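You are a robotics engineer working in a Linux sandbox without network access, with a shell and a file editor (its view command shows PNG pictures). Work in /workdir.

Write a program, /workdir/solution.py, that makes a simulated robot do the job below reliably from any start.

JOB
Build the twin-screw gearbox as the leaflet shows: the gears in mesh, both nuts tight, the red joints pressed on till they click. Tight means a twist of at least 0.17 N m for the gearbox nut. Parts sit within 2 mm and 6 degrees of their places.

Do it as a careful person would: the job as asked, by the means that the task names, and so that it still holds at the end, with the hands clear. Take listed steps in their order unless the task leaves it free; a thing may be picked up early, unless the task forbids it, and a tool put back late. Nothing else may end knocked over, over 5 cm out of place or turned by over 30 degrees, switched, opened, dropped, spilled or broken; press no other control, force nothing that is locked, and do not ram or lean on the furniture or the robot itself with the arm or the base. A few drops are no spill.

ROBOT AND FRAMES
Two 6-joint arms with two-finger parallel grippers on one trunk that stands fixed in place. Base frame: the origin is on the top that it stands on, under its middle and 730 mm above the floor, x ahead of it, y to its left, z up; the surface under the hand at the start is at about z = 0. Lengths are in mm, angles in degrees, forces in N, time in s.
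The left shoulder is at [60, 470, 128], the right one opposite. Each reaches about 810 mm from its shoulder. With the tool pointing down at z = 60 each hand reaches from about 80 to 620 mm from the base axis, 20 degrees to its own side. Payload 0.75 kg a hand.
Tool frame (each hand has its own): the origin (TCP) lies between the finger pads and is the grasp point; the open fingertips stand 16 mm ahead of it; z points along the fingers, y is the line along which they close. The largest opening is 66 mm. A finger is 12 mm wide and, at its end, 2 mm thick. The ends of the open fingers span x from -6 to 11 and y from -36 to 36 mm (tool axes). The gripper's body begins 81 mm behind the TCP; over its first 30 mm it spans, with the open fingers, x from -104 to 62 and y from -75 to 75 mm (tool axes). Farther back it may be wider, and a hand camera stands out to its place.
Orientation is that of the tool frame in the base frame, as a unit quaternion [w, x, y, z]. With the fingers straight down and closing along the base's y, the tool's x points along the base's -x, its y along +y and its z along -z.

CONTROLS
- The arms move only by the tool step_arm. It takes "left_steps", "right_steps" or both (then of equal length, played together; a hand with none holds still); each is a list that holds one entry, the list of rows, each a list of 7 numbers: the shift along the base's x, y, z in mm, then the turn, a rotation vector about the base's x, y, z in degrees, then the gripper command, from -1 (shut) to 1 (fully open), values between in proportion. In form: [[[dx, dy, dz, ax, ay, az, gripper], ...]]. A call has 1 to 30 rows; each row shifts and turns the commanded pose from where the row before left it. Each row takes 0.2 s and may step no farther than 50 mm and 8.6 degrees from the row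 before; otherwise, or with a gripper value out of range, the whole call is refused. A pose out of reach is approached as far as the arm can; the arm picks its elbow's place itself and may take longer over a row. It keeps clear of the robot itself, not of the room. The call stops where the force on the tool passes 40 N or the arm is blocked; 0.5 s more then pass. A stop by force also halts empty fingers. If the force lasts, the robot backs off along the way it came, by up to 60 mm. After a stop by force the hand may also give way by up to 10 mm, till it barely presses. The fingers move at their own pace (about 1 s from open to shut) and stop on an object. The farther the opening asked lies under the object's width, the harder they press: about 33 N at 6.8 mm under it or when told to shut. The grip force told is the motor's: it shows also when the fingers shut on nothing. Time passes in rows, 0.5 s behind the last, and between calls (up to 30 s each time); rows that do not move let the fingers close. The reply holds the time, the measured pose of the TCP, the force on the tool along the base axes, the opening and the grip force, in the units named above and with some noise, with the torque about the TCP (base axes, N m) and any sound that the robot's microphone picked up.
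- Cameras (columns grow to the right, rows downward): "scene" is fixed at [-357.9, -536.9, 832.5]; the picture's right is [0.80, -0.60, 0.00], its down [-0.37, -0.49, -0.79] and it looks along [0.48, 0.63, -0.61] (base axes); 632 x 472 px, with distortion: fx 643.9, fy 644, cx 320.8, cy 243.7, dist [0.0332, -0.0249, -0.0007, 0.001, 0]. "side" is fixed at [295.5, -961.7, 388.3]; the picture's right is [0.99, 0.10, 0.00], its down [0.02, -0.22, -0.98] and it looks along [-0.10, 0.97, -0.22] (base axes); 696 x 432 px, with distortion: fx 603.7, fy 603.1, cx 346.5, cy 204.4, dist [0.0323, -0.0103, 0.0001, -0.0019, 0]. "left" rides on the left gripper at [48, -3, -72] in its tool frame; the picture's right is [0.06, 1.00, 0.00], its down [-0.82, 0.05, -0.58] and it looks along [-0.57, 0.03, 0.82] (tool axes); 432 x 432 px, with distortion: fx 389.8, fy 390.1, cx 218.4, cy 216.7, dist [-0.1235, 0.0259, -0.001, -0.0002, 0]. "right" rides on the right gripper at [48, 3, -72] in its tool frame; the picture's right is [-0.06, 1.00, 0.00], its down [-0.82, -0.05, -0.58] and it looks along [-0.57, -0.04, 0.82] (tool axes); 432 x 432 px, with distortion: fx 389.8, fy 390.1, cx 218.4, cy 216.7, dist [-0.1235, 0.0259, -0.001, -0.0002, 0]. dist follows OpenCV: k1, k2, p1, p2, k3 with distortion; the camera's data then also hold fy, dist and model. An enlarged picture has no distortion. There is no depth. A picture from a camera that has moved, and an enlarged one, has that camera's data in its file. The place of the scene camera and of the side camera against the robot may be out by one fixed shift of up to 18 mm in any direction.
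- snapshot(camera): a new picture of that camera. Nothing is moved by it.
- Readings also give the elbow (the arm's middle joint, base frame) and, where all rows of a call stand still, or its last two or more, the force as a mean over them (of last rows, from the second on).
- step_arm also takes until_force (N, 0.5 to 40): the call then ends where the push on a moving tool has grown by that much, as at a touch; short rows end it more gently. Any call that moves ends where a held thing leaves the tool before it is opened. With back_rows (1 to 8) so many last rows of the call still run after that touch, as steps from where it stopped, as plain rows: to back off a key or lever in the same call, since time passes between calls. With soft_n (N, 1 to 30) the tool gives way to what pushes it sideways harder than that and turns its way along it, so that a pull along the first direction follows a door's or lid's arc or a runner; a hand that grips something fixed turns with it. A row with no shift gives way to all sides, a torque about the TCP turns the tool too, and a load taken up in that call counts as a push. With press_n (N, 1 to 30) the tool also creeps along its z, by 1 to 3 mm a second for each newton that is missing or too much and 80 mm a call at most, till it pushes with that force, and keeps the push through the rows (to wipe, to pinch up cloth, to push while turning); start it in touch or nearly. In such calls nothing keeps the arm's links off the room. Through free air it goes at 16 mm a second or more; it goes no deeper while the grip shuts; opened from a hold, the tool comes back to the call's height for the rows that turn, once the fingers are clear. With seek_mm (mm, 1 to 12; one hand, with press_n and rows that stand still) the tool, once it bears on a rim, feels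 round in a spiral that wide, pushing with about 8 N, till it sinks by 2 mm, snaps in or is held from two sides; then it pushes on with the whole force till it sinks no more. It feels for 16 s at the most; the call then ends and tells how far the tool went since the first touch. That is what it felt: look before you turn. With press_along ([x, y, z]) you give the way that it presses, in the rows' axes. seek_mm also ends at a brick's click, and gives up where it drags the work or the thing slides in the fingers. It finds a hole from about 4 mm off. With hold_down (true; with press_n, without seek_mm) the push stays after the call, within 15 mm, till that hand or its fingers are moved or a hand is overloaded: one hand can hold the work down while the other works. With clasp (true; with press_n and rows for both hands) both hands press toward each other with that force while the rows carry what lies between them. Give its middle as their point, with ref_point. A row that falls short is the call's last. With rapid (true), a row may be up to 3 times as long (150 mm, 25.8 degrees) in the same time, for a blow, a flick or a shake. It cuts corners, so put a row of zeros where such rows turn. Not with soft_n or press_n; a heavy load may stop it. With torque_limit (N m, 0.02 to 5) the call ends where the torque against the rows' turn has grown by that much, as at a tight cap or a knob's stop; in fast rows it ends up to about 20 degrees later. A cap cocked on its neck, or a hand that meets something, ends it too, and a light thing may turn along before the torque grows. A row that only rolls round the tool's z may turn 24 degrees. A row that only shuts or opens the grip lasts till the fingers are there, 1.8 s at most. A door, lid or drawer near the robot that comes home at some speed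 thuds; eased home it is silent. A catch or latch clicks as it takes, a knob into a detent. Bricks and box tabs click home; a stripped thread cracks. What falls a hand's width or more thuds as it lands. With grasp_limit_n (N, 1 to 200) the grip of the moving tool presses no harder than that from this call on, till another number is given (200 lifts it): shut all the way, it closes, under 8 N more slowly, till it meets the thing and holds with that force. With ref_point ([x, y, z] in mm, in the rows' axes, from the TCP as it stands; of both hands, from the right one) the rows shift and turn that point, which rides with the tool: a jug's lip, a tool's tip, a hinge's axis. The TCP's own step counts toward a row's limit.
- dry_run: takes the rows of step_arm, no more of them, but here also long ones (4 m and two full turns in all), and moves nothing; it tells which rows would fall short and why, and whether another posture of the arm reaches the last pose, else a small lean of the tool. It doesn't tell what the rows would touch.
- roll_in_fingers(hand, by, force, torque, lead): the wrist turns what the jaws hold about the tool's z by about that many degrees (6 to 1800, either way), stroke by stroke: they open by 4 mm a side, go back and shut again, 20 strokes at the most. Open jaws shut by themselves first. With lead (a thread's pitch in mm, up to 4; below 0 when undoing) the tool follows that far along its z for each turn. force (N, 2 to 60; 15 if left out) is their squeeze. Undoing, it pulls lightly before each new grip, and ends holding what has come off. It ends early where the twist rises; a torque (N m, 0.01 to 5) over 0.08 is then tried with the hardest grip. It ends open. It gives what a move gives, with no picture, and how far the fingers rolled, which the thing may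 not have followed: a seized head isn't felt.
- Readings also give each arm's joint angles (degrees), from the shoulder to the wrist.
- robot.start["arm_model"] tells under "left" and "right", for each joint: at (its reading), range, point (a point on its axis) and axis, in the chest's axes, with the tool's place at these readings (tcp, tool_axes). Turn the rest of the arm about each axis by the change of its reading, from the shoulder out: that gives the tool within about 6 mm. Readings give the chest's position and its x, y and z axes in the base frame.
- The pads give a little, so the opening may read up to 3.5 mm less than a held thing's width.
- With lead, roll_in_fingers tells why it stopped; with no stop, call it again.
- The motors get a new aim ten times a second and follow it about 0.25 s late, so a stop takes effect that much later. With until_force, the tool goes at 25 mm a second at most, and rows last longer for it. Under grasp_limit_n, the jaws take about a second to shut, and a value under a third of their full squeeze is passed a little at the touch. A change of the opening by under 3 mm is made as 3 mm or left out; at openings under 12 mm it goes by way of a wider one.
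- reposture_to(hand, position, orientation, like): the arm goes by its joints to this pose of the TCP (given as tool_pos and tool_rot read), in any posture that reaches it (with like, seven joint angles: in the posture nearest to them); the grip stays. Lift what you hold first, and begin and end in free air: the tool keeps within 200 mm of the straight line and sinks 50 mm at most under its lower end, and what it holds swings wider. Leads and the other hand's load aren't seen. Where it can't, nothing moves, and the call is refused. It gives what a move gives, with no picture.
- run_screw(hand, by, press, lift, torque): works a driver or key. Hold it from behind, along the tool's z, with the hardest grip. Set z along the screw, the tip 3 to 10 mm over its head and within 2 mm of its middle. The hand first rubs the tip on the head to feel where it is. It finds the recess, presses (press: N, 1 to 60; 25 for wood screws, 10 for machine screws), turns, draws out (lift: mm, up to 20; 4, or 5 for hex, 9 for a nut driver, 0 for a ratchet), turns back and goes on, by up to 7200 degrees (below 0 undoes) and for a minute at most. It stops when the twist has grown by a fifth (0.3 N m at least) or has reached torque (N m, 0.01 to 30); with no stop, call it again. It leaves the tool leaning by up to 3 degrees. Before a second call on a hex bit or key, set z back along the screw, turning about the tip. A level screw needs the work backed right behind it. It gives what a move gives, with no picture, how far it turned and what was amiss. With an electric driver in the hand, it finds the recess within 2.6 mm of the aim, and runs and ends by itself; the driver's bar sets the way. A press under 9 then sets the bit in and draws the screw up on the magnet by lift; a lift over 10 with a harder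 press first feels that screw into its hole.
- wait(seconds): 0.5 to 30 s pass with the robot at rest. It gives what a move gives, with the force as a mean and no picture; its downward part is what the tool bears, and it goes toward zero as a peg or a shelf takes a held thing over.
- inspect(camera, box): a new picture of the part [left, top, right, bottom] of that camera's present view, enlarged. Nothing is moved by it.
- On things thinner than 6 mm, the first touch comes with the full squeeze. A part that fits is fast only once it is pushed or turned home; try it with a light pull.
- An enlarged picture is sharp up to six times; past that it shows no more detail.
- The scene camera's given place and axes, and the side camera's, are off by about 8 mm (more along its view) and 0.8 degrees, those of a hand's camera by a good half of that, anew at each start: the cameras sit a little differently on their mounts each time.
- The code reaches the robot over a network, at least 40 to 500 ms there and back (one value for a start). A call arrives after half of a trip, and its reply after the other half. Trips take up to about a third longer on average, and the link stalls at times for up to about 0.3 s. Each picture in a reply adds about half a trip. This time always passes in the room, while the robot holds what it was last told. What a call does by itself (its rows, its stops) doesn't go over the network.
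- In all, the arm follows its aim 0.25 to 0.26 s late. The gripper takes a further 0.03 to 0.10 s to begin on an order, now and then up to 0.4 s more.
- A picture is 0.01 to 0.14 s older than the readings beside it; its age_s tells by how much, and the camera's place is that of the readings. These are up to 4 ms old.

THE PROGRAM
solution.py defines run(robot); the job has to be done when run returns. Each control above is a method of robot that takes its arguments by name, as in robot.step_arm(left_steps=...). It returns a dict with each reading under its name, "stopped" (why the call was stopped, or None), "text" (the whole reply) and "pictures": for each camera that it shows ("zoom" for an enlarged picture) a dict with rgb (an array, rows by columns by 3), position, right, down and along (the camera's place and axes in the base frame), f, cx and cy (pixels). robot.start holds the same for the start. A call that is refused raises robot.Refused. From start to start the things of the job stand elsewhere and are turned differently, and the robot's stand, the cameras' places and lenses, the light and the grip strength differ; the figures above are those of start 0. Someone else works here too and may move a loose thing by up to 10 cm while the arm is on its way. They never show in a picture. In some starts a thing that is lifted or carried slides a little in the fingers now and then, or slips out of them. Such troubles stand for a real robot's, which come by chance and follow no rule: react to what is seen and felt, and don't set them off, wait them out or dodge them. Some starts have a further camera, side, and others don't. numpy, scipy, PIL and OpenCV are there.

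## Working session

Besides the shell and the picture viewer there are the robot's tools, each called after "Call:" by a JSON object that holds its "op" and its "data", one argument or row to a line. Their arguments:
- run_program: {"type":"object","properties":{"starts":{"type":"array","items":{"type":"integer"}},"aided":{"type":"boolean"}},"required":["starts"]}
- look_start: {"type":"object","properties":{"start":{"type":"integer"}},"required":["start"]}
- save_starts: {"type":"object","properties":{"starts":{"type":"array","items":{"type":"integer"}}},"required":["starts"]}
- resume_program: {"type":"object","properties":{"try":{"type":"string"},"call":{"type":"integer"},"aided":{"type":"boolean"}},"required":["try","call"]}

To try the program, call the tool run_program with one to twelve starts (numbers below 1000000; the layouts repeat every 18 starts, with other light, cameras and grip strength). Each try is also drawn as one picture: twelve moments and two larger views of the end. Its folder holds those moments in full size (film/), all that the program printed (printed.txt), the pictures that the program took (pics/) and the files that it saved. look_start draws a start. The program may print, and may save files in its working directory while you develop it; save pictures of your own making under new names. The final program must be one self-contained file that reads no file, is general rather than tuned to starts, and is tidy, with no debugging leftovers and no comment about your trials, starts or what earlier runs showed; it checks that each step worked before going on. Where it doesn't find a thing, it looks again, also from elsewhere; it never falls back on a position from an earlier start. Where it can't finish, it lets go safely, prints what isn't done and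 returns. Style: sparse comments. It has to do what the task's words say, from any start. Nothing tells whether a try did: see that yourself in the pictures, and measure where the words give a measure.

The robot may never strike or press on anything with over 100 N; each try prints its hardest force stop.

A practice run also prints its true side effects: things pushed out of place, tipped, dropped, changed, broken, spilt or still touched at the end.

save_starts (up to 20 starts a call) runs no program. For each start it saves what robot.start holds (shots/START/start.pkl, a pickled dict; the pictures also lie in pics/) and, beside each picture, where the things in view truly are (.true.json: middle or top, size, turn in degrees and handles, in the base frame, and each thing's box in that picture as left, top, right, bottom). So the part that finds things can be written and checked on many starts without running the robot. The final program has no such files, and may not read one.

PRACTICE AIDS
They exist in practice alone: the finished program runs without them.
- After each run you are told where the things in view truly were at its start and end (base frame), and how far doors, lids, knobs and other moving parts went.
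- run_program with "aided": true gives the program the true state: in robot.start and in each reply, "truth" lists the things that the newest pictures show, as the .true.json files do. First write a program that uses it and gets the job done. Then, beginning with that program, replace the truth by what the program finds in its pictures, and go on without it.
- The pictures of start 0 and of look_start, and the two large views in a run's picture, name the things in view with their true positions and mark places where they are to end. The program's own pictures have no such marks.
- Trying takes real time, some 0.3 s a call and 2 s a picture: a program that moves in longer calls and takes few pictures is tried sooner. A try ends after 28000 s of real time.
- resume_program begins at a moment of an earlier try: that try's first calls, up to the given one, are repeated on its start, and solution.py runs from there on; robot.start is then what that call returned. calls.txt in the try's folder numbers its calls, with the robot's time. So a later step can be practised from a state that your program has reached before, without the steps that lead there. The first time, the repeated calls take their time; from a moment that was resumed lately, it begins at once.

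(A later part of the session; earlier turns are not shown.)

View /tmp/m.png

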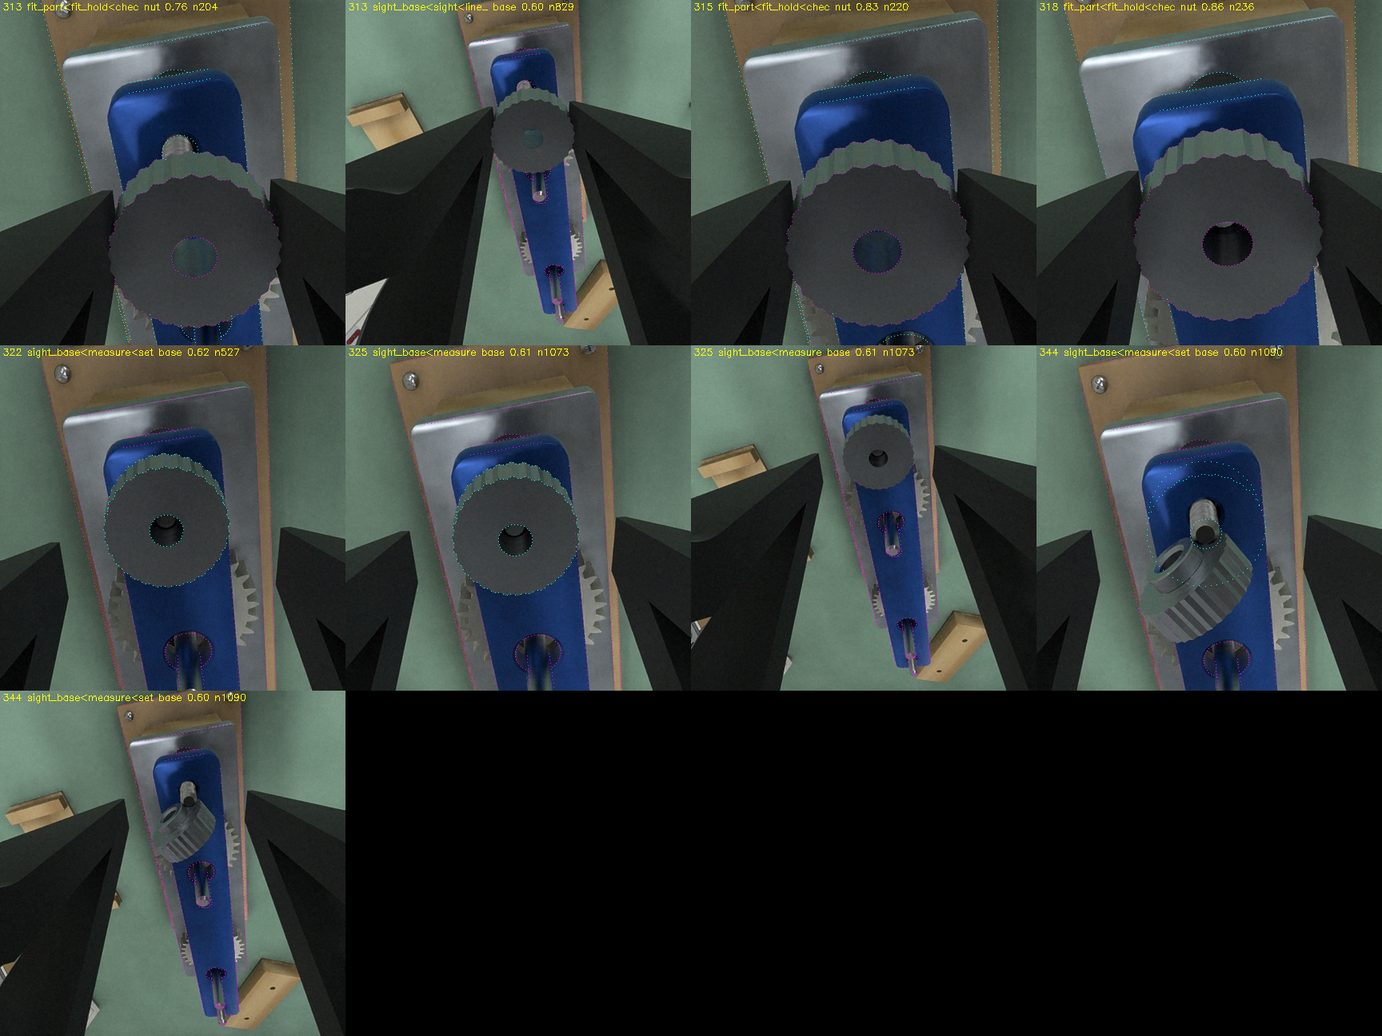

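```bash
cd /workdir && ls && wc -l src/*.py && cat src/a_geometry.py src/d_arm.py
```

```text
basecases.pkl
bases.pkl
body.pkl
ck.sh
dbg.py
dev.py
ed.py
exp1.py
exp2.py
exp3.py
exp4.py
exp5.py
exp6.py
exp7.py
exp8.py
exp9.py
explib.py
fing.pkl
fric.pkl
lint.py
logs.py
mk.sh
mont.py
old
pics
runs
shots
show_truth.py
solution.py
src
start0
survey_data.py
t_bar.py
t_base.py
t_bias.py
t_blob.py
t_body.py
t_body2.py
t_body3.py
t_cal.py
t_col.py
t_dist.py
t_exam.py
t_f0.py
t_fake.py
t_fing.py
t_fric.py
t_j.py
t_map.py
t_moves.py
t_plan.py
t_play.py
t_play2.py
t_sag.py
t_shape.py
t_spot.py
t_stiff.py
t_text.py
t_x.py
v0.py
vs.pkl
vs2.pkl
  112 src/a_geometry.py
  239 src/b_vision.py
  104 src/c_shapes.py
  301 src/d_arm.py
  212 src/e_table.py
  132 src/f_plan.py
  209 src/g_look.py
  219 src/h_handle.py
  446 src/i_build.py
 1974 total
"""Builds the twin-screw gearbox in the order of its leaflet.

Poses are 4 x 4 matrices; twists are [x, y, z in mm, rotation vector in degrees].
"""
import itertools
from collections import namedtuple
from contextlib import suppress

import cv2
import numpy as np
from scipy.spatial import ConvexHull, cKDTree
from scipy.spatial.transform import Rotation

RAD = np.pi / 180
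X, Y, Z = np.eye(3)


class Failed(Exception):
    """A step did not work."""


# ---------------------------------------------------------------- geometry

def norm(v):
    return float(np.linalg.norm(v))


def unit(v):
    return np.asarray(v, float) / max(norm(v), 1e-12)


def wrap(angle, period=360):
    return (angle + period / 2) % period - period / 2


def angle_between(a, b):
    return np.arccos(np.clip(unit(a) @ unit(b), -1, 1)) / RAD


def pose(rotation=np.eye(3), position=(0, 0, 0)):
    T = np.eye(4)
    T[:3, :3], T[:3, 3] = rotation, position
    return T


def shift(*position):
    return pose(position=np.ravel(position))


def turn(axis, angle=1.0, about=(0, 0, 0)):
    R = cv2.Rodrigues(np.asarray(axis, float) * angle * RAD)[0]
    return pose(R, about - R @ about)


def inv(T):
    return pose(T[:3, :3].T, -T[:3, :3].T @ T[:3, 3])


def apply(T, points):
    return np.asarray(points, float) @ T[:3, :3].T + T[:3, 3]


def motion(twist, about):
    return shift(twist[:3]) @ turn(twist[3:], about=about)


def moved(T, twist):
    return motion(twist, T[:3, 3]) @ T


def difference(A, B):
    """The twist that takes B to A."""
    return np.r_[A[:3, 3] - B[:3, 3], Rotation.from_matrix(A[:3, :3] @ B[:3, :3].T).as_rotvec() / RAD]


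def transfer(offset):
    """Turns twists about one point into twists about a point at this offset from it."""
    M = np.eye(6)
    M[:3, 3:] = np.cross(np.eye(3), offset).T * RAD
    return M


def nearest_rotation(M):
    left, _, right = np.linalg.svd(M)
    return left @ right


def aligned(T, axis):
    """T with its z turned the shortest way onto axis."""
    normal = np.cross(T[:3, 2], axis)
    normal = unit(normal) if norm(normal) > 1e-9 else T[:3, 0]
    return turn(normal, angle_between(T[:3, 2], axis), T[:3, 3]) @ T


def heading(v):
    return np.arctan2(v[1], v[0]) / RAD


def to_segment(points, a, b):
    share = ((points - a) @ (b - a) / ((b - a) @ (b - a) + 1e-12)).clip(0, 1)
    return np.linalg.norm(points - a - np.outer(share, b - a), axis=1)


def spread(mm, degrees, frame=np.eye(4)):
    """Standard deviations along and about the axes of a frame, as columns of twists."""
    sd = np.r_[np.broadcast_to(mm, 3), np.broadcast_to(degrees, 3)]
    return (np.kron(np.eye(2), frame[:3, :3]) * sd)[:, sd > 0]


DOWN = turn(Y, 180)


# ---------------------------------------------------------------- arms

JOINTS = [0, 1, 3, 4, 5, 6]
POSTURES = np.array([[-170, 170], [-42, 66], [14, 160], [-100, 100], [12, 121], [-168, 168]])
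ERROR_SPREAD = np.array([30, 30, 12, .3, .3, 2] + [1, 1, 1.5, 3, 3, 3] + [.01, .7, .7, 1.5, 1.5, .01] + [1, 1, 1.5, .4, .4, .4])
SLACK = np.diag([.5, .5, .5, .15, .15, .15]) ** 2
# in free air a joint's command = its reading + its sag + a play that lies within the friction's dead band
SAG, ELBOW_SAG, HAND_WEIGHT = np.array([0, .42, .55, 1, .5, 0]), 0.6, 8.75
DEAD_BAND = np.array([.13, .6, .3, .1, .11, .12])


class Linkage:
    """An arm's kinematics as its motors read them."""

    def __init__(self, model, chest):
        self.rest = np.array(model['at'])[JOINTS]
        self.axes = np.array([unit(model['axis'][j]) for j in JOINTS])
        self.points = np.array(model['point'])[JOINTS] + chest
        self.tool = pose(nearest_rotation(np.array(model['tool_axes']).T), np.array(model['tcp']) + chest)

    def chain(self, q):
        """The tool's pose, and each joint's axis and a point on it."""
        T, axes, points = np.eye(4), np.empty((6, 3)), np.empty((6, 3))
        for j in range(6):
            axes[j], points[j] = T[:3, :3] @ self.axes[j], T[:3, :3] @ self.points[j] + T[:3, 3]
            T = T @ turn(self.axes[j], q[j] - self.rest[j], self.points[j])
        return T @ self.tool, axes, points


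def joint_twists(T, axes, points):
    return np.c_[np.cross(axes, T[:3, 3] - points) * RAD, axes].T


def solve_joints(chain, target, q):
    """Joint angles near q that give the target pose, or None."""
    scale = np.r_[1, 1, 1, 3, 3, 3]
    for _ in range(20):
        T, axes, points = chain(q)
        error = difference(target, T) * scale
        if norm(error) < 0.02:
            return q
        J = joint_twists(T, axes, points) * scale[:, None]
        step = np.linalg.solve(J.T @ J + 0.003 * np.eye(6), J.T @ error)
        q = q + step / max(1, abs(step).max() / 25)
    return None


def opening_command(width):
    return float(np.clip(width / 33 - 1, -1, 1))


def camera_pose(picture):
    return pose(nearest_rotation(np.c_[picture['right'], picture['down'], picture['along']]), picture['position'])


class Arm:
    """One arm: where it truly is, and how to move it in spite of its joints' friction."""

    def __init__(self, robot, name):
        self.robot, self.name = robot, name
        self.linkage = Linkage(robot.start['arm_model'][name], np.array(robot.start['chest position']))
        self.sense = np.sign(self.linkage.axes[5] @ self.linkage.tool[:3, 2])
        self.errors, self.covariance, self.sightings = np.zeros(24), np.diag(ERROR_SPREAD ** 2), []
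        self.heard = ''
        self.read(robot.start)
        self.given_mount = inv(self.linkage.chain(self.q)[0]) @ camera_pose(robot.start['pictures'][name])
        self.mount = self.given_mount
        self.lens = robot.start['pictures'][name]
        self.command, self.grip, self.load = self.bearing(self.q), 1.0, None

    def call(self, control, **arguments):
        try:
            return getattr(self.robot, control)(**arguments)
        except self.robot.Refused as refusal:
            raise Failed(f'{control} was refused: {refusal}') from None

    def read(self, reply):
        w, x, y, z = reply[self.name + '_tool_rot']
        told = pose(Rotation.from_quat([x, y, z, w]).as_matrix(), reply[self.name + '_tool_pos'])
        self.update_joints(told, np.array(reply[self.name + '_joint angles'])[JOINTS])
        self.width, self.force = reply[self.name + '_gripper_width'], np.array(reply[self.name + '_contact_force'])
        self.reply, self.heard = reply, self.heard + str(reply.get('heard', ''))

    def update_joints(self, told, near):
        q = solve_joints(self.linkage.chain, told, near)
        self.q = near if q is None else q

    # ---- calibration

    def levers(self, q, point=(0, 0, -100)):
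        T, axes, points = self.linkage.chain(q)
        return np.cross(axes, apply(T, point) - points)[:, 2] / 300

    def chain(self, q):
        """Like Linkage.chain, with the errors of the stand, the joints' zeros, their sag and the flange."""
        stand, zeros, sag, flange = self.errors.reshape(4, 6)
        T, axes, points = self.linkage.chain(q + zeros + sag * self.levers(q))
        S = motion(stand, self.linkage.points[0])
        return S @ T @ motion(flange, np.zeros(3)), axes @ S[:3, :3].T, apply(S, points)

    def sensitivity(self, q):
        T, axes, points = self.chain(q)
        J = joint_twists(T, axes, points)
        return T, np.hstack([transfer(T[:3, 3] - points[0]), J, J * self.levers(q), np.kron(np.eye(2), T[:3, :3])])

    def doubt(self, about):
        """The spread of the hand's true pose, as twists about a point."""
        T, J = self.sensitivity(self.q)
        return transfer(about - T[:3, 3]) @ np.linalg.cholesky(J @ self.covariance @ J.T + 2 * SLACK)

    def learn(self, seen, about):
        """Takes in a fit of something fixed, which shows where the hand truly is."""
        tool = inv(seen.motion) @ self.tool
        away = transfer(tool[:3, 3] - about)
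        noise = away @ np.linalg.inv(seen.information + 1e-4 * np.eye(6)) @ away.T
        self.sightings.append((self.q, tool, np.linalg.inv(4 * noise + SLACK)))
        for rounds in range(4):
            H, g = np.diag(ERROR_SPREAD ** -2), -self.errors * ERROR_SPREAD ** -2
            for q, tool, W in self.sightings:
                T, J = self.sensitivity(q)
                miss = difference(tool, T)
                W = W / (1 + (rounds > 1) * (miss @ W @ miss) / 25)
                H, g = H + J.T @ W @ J, g + J.T @ W @ miss
            self.covariance = np.linalg.inv(H)
            self.errors = self.errors + self.covariance @ g

    def anchor(self):
        """Lays the world's frame so that this arm stands where it is said to; returns the change of frame."""
        stand = motion(self.errors[:6], self.linkage.points[0])
        change = inv(motion(self.errors[:6] * (1, 1, 0, 0, 0, 1), self.linkage.points[0]))
        self.errors[:6] = difference(change @ stand @ shift(self.linkage.points[0]), shift(self.linkage.points[0]))
        self.sightings = [(q, change @ tool, weight) for q, tool, weight in self.sightings]
        return change

    @property
    def tool(self):
        return self.chain(self.q)[0]

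    @property
    def roll(self):
        """The last joint's angle, counted in the sense in which it turns a nut on."""
        return self.sense * self.q[5]

    @property
    def shoulder(self):
        return self.chain(self.q)[2][1]

    # ---- looking

    def fingers(self, tool, width):
        return [Body(shape, tool @ shift(0, side * width / 2, 0)) for side, shape in FINGERS.items()]

    def view(self, picture, q, width):
        tool = self.chain(q)[0]
        return View(picture, tool @ self.mount, self.fingers(tool, width))

    def picture(self, points=None, least=72):
        """A new picture of the hand's camera, enlarged on the points if there are any."""
        size = np.array(self.lens['rgb'].shape[1::-1])
        low, side = np.zeros(2), size.min()
        if points is not None:
            ahead = apply(inv(self.tool @ self.mount), points)
            pixels = ahead[:, :2] / np.maximum(ahead[:, 2:], 1) * self.lens['f'] + (self.lens['cx'], self.lens['cy'])
            pixels = pixels.clip(0, size)
            side = np.clip(np.ptp(pixels, axis=0).max(), least, side)
            low = ((pixels.min(0) + pixels.max(0) - side) / 2).clip(0, size - side)
        box = [int(v) for v in (*low, *(low + side))]
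        picture = self.call('inspect', camera=self.name, box=box)['pictures']['zoom']
        self.update_joints(camera_pose(picture) @ inv(self.given_mount), self.q)
        return picture

    def look(self, points=None, least=72):
        picture = self.picture(points, least)
        return self.view(picture, self.q, self.width)

    def find_mount(self):
        """Finds from the open fingers in its picture how the camera sits on the hand."""
        view = View(self.picture(), self.given_mount)
        seen = fit([view], self.fingers(np.eye(4), self.width), spread(5, 0.4), about=np.zeros(3), tries=30)
        if seen.score > 0.65:
            self.mount = inv(seen.motion) @ self.given_mount
        return seen.score > 0.65

    # ---- moving

    def joints_for(self, T, near=None):
        """The joint angles for a true tool pose, or None where it is out of reach."""
        if near is None:
            wrist = apply(T, (0, 0, -200)) - self.shoulder
            if not 150 < norm(wrist) < 602:
                return None
            near = np.array([0.0, 15, 80, 0, 85, 0])
            start, axes, points = self.chain(near)
            swing = wrap(heading(wrist) - heading(start[:3, 3] - points[0]))
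            near[0] = swing * np.sign(axes[0, 2])
            near[5] = wrap(heading(aligned(T, -Z)[:3, 0]) - heading(start[:3, 0]) - swing) * np.sign(axes[5, 2])
        q = solve_joints(self.chain, T, near)
        if q is None:
            return None
        q = wrap(q)
        return q if ((q > POSTURES[:, 0]) & (q < POSTURES[:, 1])).all() else None

    def bearing(self, q):
        """The command that would hold the joints at q if they had no friction."""
        _, axes, points = self.linkage.chain(q)
        return q + SAG * self.levers(q) + np.eye(6)[1] * ELBOW_SAG * np.cross(axes[1], points[2] - points[1])[2] / 300

    def step(self, rows, **options):
        self.read(self.call('step_arm', **{self.name + '_steps': [[[*map(float, row), self.grip] for row in rows]]}, **options))
        stopped = self.reply['stopped'] or 'out of reach' in self.reply['text'] and 'out of reach'
        if stopped:
            self.command = self.bearing(self.q)
        return stopped

    def send(self, commands, stride=36, **options):
        """Runs the commanded pose through a list of joint angles; returns why it stopped, if it did."""
        rows = []
        for a, b in zip([self.command, *commands], commands):
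            for count in itertools.count(int(abs(b - a).max() / 7) + 1):
                poses = [self.linkage.chain(q)[0] for q in np.linspace(a, b, count + 1)]
                steps = [difference(B, A) for A, B in zip(poses, poses[1:])]
                if all(norm(step[:3]) < stride and norm(step[3:]) < 8 for step in steps):
                    break
            rows += steps
        rows += [np.zeros(6)] * 3
        self.command = commands[-1]
        for first in range(0, len(rows), 30):
            stopped = self.step(rows[first:first + 30], **options)
            if stopped:
                return stopped
        return None

    def commands_for(self, waypoints):
        """Commands that lead the joints through the waypoints, taking up the play at each reversal."""
        commands, at = [], self.q
        play = (self.command - self.bearing(at)).clip(-DEAD_BAND, DEAD_BAND)
        for q in waypoints:
            taken_up = np.where(abs(q - at) > 0.04, np.sign(q - at) * DEAD_BAND, play)
            if abs(taken_up - play).max() > 0.3 and abs(q - at).max() > 0.8:
                commands.append(self.bearing(at) + taken_up)
            commands.append(self.bearing(q) + taken_up)
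            play, at = taken_up, q
        return commands, play

    def follow(self, waypoints):
        """Moves through free air; backs off where something is in the way."""
        way = [self.q, *waypoints]
        commands, play = self.commands_for(waypoints)
        stopped = self.send(commands)
        if stopped or norm(self.force) > 26 or self.force[2] > 17:
            a, b = min(itertools.pairwise(way), key=lambda ends: to_segment(self.q[None], *ends)[0])
            self.send([self.bearing(self.q + (a - b) / max(1, abs(a - b).max() / 5))])
            raise Failed(f'the {self.name} arm was stopped: {stopped or "it meets something"}')
        self.command = self.bearing(self.q) + play

    def push_to(self, T):
        """Moves slowly on a straight line where something may be in the way."""
        return self.send(self.commands_for(self.line_to(T, 3))[0])

    def press_to(self, T, force):
        """Bears down so that the fingertips push with this force once the tool is at T."""
        q = self.line_to(T)[-1]
        levers = self.levers(q, (PAD, 0, TIP))
        goal = self.bearing(q) - SAG * levers * force / HAND_WEIGHT - DEAD_BAND * (10 * levers).clip(-1, 1)
        self.send(list(np.linspace(self.command, goal, 7)[1:]))

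    def seek(self):
        """Feels round for a hole. Only a stop tells where the command is then, so a touch follows if there was none."""
        if not self.step([np.zeros(6)] * 2, press_n=6, seek_mm=3, press_along=[0, 0, -1]):
            self.command = self.bearing(self.q)
            self.step([[0, 0, -0.5, 0, 0, 0]] * 14, until_force=0.5)
            say('  touch', self.reply['stopped'], self.force)

    def relax(self):
        self.send([self.bearing(self.q)])

    def line_to(self, T, spacing=20):
        """Waypoints on the straight line to T."""
        start, waypoints = self.tool, [self.q]
        way = difference(T, start)
        count = int(max(norm(way[:3]) / spacing, norm(way[3:]) / 10)) + 1
        for share in np.arange(1, count + 1) / count:
            waypoints.append(solve_joints(self.chain, moved(start, way * share), waypoints[-1]))
            if waypoints[-1] is None:
                raise Failed(f'the {self.name} arm does not reach')
        return waypoints[1:]

    def move_to(self, T, within=None, tries=4):
        """Goes straight to T, again and again till it is about within (sideways, up) of it; returns whether it is."""
        for n in range(tries):
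            self.follow(self.line_to(T))
            miss = difference(T, self.tool) / (1 + n / 6)
            if within is None or (norm(miss[:2]) < within[0] and abs(miss[2]) < within[1]):
                return True
        return False

    def set_opening(self, width):
        self.grip = opening_command(width)
        self.step([np.zeros(6)])
```

```bash
cd /workdir && cat src/h_handle.py
```

```text
# ---------------------------------------------------------------- picking up and putting down

REACH_IN = 3.0    # how far the fingertips go beyond the middle of the contact
OPENING, NARROW = 15.0, 9.0    # how much wider than a part the fingers open
# how far a part may have slid in the fingers, along and about the tool's axes, the likeliest first
SLIDES = [((1.5, 0.5, 1.5), (1, 4, 1)), ((2, 0.7, 2), (4, 5, 4)), ((4, 0.7, 4), (2, 12, 2)), ((6, 1, 6), (3, 28, 3))]
SPOTS = SEARCH[((SEARCH[:, :2] > (60, -220)) & (SEARCH[:, :2] < (520, 500))).all(1)]

Grasp = namedtuple('Grasp', 'cost arm hold posture pose width')


class Lost(Failed):
    """The part is no longer in the fingers, or not where it was seen."""


def nominal_hold(arm, kind, lean):
    """A part's pose in the tool frame; with the part upright the tool is tilted by lean."""
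    pad = -arm.errors[18] if kind is NUT else PAD
    return shift(pad, 0, TIP - REACH_IN) @ turn(Y, -lean) @ inv(DOWN) @ shift(0, 0, -kind.grip)


def touching(kind, lean):
    """The pose in the tool frame of an upright part on whose top the shut fingertips rest."""
    return shift(PAD, 0, TIP) @ turn(Y, -lean) @ inv(DOWN) @ shift(0, 0, -kind.height)


def spins(kind):
    return np.arange(0, 359, kind.period or 15)


def tilt_of(T):
    return angle_between(T[:3, 2], -Z)


def tip_height(T, width):
    return min(apply(T @ shift(0, side * width / 2, 0), finger_section(side, 0))[:, 2].min() for side in (-1, 1))


def above_table(T, width):
    return shift(0, 0, max(0, 1.5 - tip_height(T, width))) @ T


def headroom(kind, T):
    """How far above its grip the hand has to be to pass over a part."""
    return apply(T, kind.corners)[:, 2].max() - apply(T, (0, 0, kind.grip))[2] + 18


def rolled_level(T):
    """A lying part's pose, turned about its own axis till its y is level and its x points down."""
    side = unit(np.cross(Z, T[:3, 2]))
    return pose(np.c_[np.cross(side, T[:3, 2]), side, T[:3, 2]], T[:3, 3])


def grasp_poses(kind, rest):
    """A resting part's pose, turned in each of the ways in which the fingers can close across it."""
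    if stands(rest):
        T = aligned(rest, Z * np.sign(rest[2, 2]))
        T = shift(apply(rest, kind.middle) - apply(T, kind.middle)) @ T
        return [T @ turn(Z, spin) for spin in spins(kind)]
    poses = [rolled_level(rest)]
    if kind.two_way:
        poses.append(rolled_level(rest @ turn(Y, 180, kind.middle)))
    return [T @ turn(Z, spin + roll) for T in poses for spin in (0, 180) for roll in (0, -14, 14, -28, 28)]


class Handler(Finder):
    """Picks parts up, and moves them on the table."""

    def best_grasp(self, arm, part, lean, limit=np.inf, rest=None):
        kind, rest, grasps = part.kind, part.pose if rest is None else rest, []
        hold, place = nominal_hold(arm, kind, lean), apply(rest, kind.middle) * (1, 1, 0)
        poses = [P for P in grasp_poses(kind, rest) if tilt_of(P @ inv(hold)) < 52]
        for more, width in ((0, kind.width + OPENING), (3, kind.width + NARROW)):
            if poses and not any(grasp.cost < 7 for grasp in grasps):
                tools = [above_table(P @ inv(hold), width) for P in poses]
                costs = [more + tilt_of(T) / 12 + 6 * abs(T[2, 1]) + 6 * self.blind(arm, shift(25 * Z) @ T, place) for T in tools]
                best = self.best_posture(arm, zip(costs, tools, poses), 12, headroom(kind, poses[0]), limit=limit, width=width, spare=part)
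                if best:
                    grasps.append(Grasp(best.cost, arm, hold, best.posture, best.tag, width))
        return min(grasps, key=lambda grasp: grasp.cost, default=None)

    def draw_clear(self, part):
        """Draws a flat part that lies badly for a grasp along the table with the fingertips; returns whether it has."""
        def cost(move):
            grasps = [self.best_grasp(arm, part, lean, 12, move @ part.pose) for lean in (0, 20, -20)]
            gap = self.scene.distance(apply(move @ part.pose, part.kind.corners), part).min()
            return min([grasp.cost for grasp in grasps if grasp], default=12) + norm(move[:3, 3]) / 20 + max(0, -gap) / 10

        arm, level = self.arm_for(part.place), aligned(part.pose, Z)
        if level[2, 3] > 5 or cost(np.eye(4)) < 8:
            return False
        move = min((shift(apply(turn(Z, way), length * X)) for way in range(0, 360, 45) for length in (0, 25, 50)), key=cost)
        choices = [(abs(lean) / 15, level @ turn(Z, spin) @ inv(touching(part.kind, lean)))
                   for spin in range(0, 360, 30) for lean in (0, 15, -15, 30, -30)]
        best = self.best_posture(arm, [(more, T, T) for more, T in choices], 15, 25, width=0, spare=part)
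        say(' draw', move[:3, 3], cost(np.eye(4)), cost(move), best and best.cost)
        if not best or not move[:3, 3].any():
            return False
        arm.grip = opening_command(0)
        self.go(arm, best.posture)
        arm.move_to(shift(0, 0, 4) @ best.tag, (2, 2))
        for share in np.linspace(0, 1, 6):
            arm.press_to(shift(share * move[:3, 3]) @ best.tag, 6)
            say('  drawn', difference(arm.tool, best.tag), arm.force)
        arm.relax()
        arm.move_to(shift(0, 0, 30) @ arm.tool)
        arm.set_opening(66)
        part.pose, part.examined = move @ part.pose, False
        return True

    def holding(self, arm):
        return -4 < arm.width - arm.load.kind.width < 2

    def fit_hold(self, arm, view, others):
        """Finds how the part sits in the fingers; returns whether the picture shows it."""
        part, tool = arm.load, arm.tool
        contact, best = apply(tool, (PAD, 0, TIP - REACH_IN)), (0, None)
        for mm, degrees in SLIDES:
            if best[0] < 0.62:
                start = best[1] if best[0] > 0.3 else tool @ part.hold
                modes = transfer(apply(start, part.kind.middle) - contact) @ spread(mm, degrees, tool)
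                found = fit_part([view], part.kind, start, modes, others)
                best = found if found[0] > best[0] + 0.04 else best
        if best[0] > 0.42:
            part.hold = inv(tool) @ best[1]
        return best[0] > 0.42

    def check_hold(self, arm, view=None, others=()):
        kind = arm.load.kind
        if not self.holding(arm):
            raise Lost(f'the {kind.name} is not in the fingers')
        if view and self.fit_hold(arm, view, others):
            return
        if not self.fit_hold(arm, arm.look(outline_box(arm.tool @ arm.load.hold, kind, 8)), others):
            raise Failed(f'the {kind.name} does not show in the fingers')

    def pick(self, part, grasp, lift=22):
        kind, arm, start = part.kind, grasp.arm, grasp.pose
        arm.grip = opening_command(grasp.width)
        self.go(arm, grasp.posture)
        score, T = self.refit(arm.look(outline_box(start, kind, 8)), kind, start, 3, 4)
        say(' pick', score, difference(T, start))
        if score < 0.42:
            raise Lost(f'the {kind.name} is not where it was')
        part.pose = T
        start = min(grasp_poses(kind, T), key=lambda P: norm(difference(P, start)))
        target = above_table(start @ inv(grasp.hold), grasp.width)
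        if norm(difference(target, arm.tool)[:2]) > 3:
            arm.move_to(shift(0, 0, headroom(kind, start)) @ target, (3, 6))
        arm.move_to(shift(0, 0, 7) @ target)
        if not arm.move_to(target, (1.5, 1.3), 8):
            raise Failed(f'the fingers do not get down to the {kind.name}')
        say(' at', difference(arm.tool, target))
        arm.set_opening(0)
        part.hold = inv(arm.tool) @ start
        part.hold = shift(0, -apply(part.hold, (0, 0, kind.grip))[1], 0) @ part.hold
        arm.load = part
        if not self.holding(arm):
            self.let_go(arm)
            raise Lost(f'the fingers missed the {kind.name}')
        self.scene.take_away(part)
        arm.move_to(shift(0, 0, lift) @ arm.tool)
        self.check_hold(arm)
        say(' hold', difference(part.hold, grasp.hold), arm.width)

    def let_go(self, arm):
        """Opens the fingers and draws them back clear of the part."""
        arm.relax()
        part, arm.load = arm.load, None
        part.pose = arm.tool @ part.hold
        arm.set_opening(max(part.kind.width + 10, 18))
        arm.move_to(arm.tool @ shift(0, 0, apply(part.hold, part.kind.corners)[:, 2].min() - TIP - 14))

    def free_spots(self, arm, taker, part):
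        """Places on the table, with their costs, where one hand can put a part for a hand to take it well."""
        reach = [np.linalg.norm((SPOTS - a.shoulder)[:, :2], axis=1) for a in (taker, arm)]
        gap = self.scene.distance(SPOTS + 10 * Z, part)
        to_base = BASE.distance(apply(inv(self.scene.base), SPOTS + 5 * Z))
        cost = (45 - gap).clip(0) / 4 + (80 - to_base).clip(0) / 12 + np.linalg.norm(SPOTS - part.place, axis=1) / 150
        cost += (abs(reach[0] - 385) - 145).clip(0) / 8 + (reach[1] - 550).clip(0) / 30
        cost += (170 - np.linalg.norm(SPOTS, axis=1)).clip(0) / 10 + 1000 * (gap < part.kind.width / 2 + 8)
        return [(cost[k], SPOTS[k]) for k in np.argsort(cost)[:16] if cost[k] < 1000]

    def best_rest(self, arm, taker, part, hold, limit=np.inf):
        """Where to put a part down, upright if that can be."""
        def regrasp(rest):
            grasps = [] if stands(rest) else [self.best_grasp(taker, part, lean, 12, rest) for lean in (45, -45)]
            return 0 if stands(rest) else min([max(0, grasp.cost - 5) for grasp in grasps if grasp], default=np.inf)

        kind, choices, spots = part.kind, [], self.free_spots(arm, taker, part)
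        rests = [(0, UPRIGHT)] + [(9, rest @ turn(Z, spin)) for rest in kind.rests for spin in (0, 180) if abs(rest[2, 2]) < 0.1]
        for more, rest in rests:
            tilt = tilt_of(rest @ inv(hold))
            for (cost, spot), yaw in itertools.product(spots if tilt < 58 else [], range(0, 360, 30)):
                P = shift(spot) @ turn(Z, yaw) @ rest
                if kind is BAR:
                    cost += max(0, 15 - self.scene.distance(apply(P, kind.corners), part).min())
                across = abs(P[:3, 2] @ unit((taker.shoulder - spot) * (1, 1, 0)))
                choices.append((more + cost + across + tilt / 12, P @ inv(hold), P))
        return self.best_posture(arm, choices, 12, 25, regrasp, limit, width=kind.width + OPENING, spare=part, loaded=False)

    def put_down(self, arm, taker):
        part = arm.load
        best = self.best_rest(arm, taker, part, part.hold)
        if not best:
            raise Failed(f'there is no place for the {part.kind.name}')
        say(' put down at', best.tag[:3, 3], best.tag[:3, 2], best.cost)
        self.go(arm, best.posture)
        if not self.holding(arm):
            raise Lost(f'the {part.kind.name} is not in the fingers')
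        self.fit_hold(arm, arm.look(outline_box(arm.tool @ part.hold, part.kind, 8)), ())
        arm.move_to(shift(0, 0, 6) @ best.tag @ inv(part.hold))
        arm.push_to(shift(0, 0, -2.5) @ best.tag @ inv(part.hold))
        say(' down', difference(arm.tool @ part.hold, best.tag), arm.force)
        self.let_go(arm)
        part.pose = best.tag
        self.scene.put(part)
```

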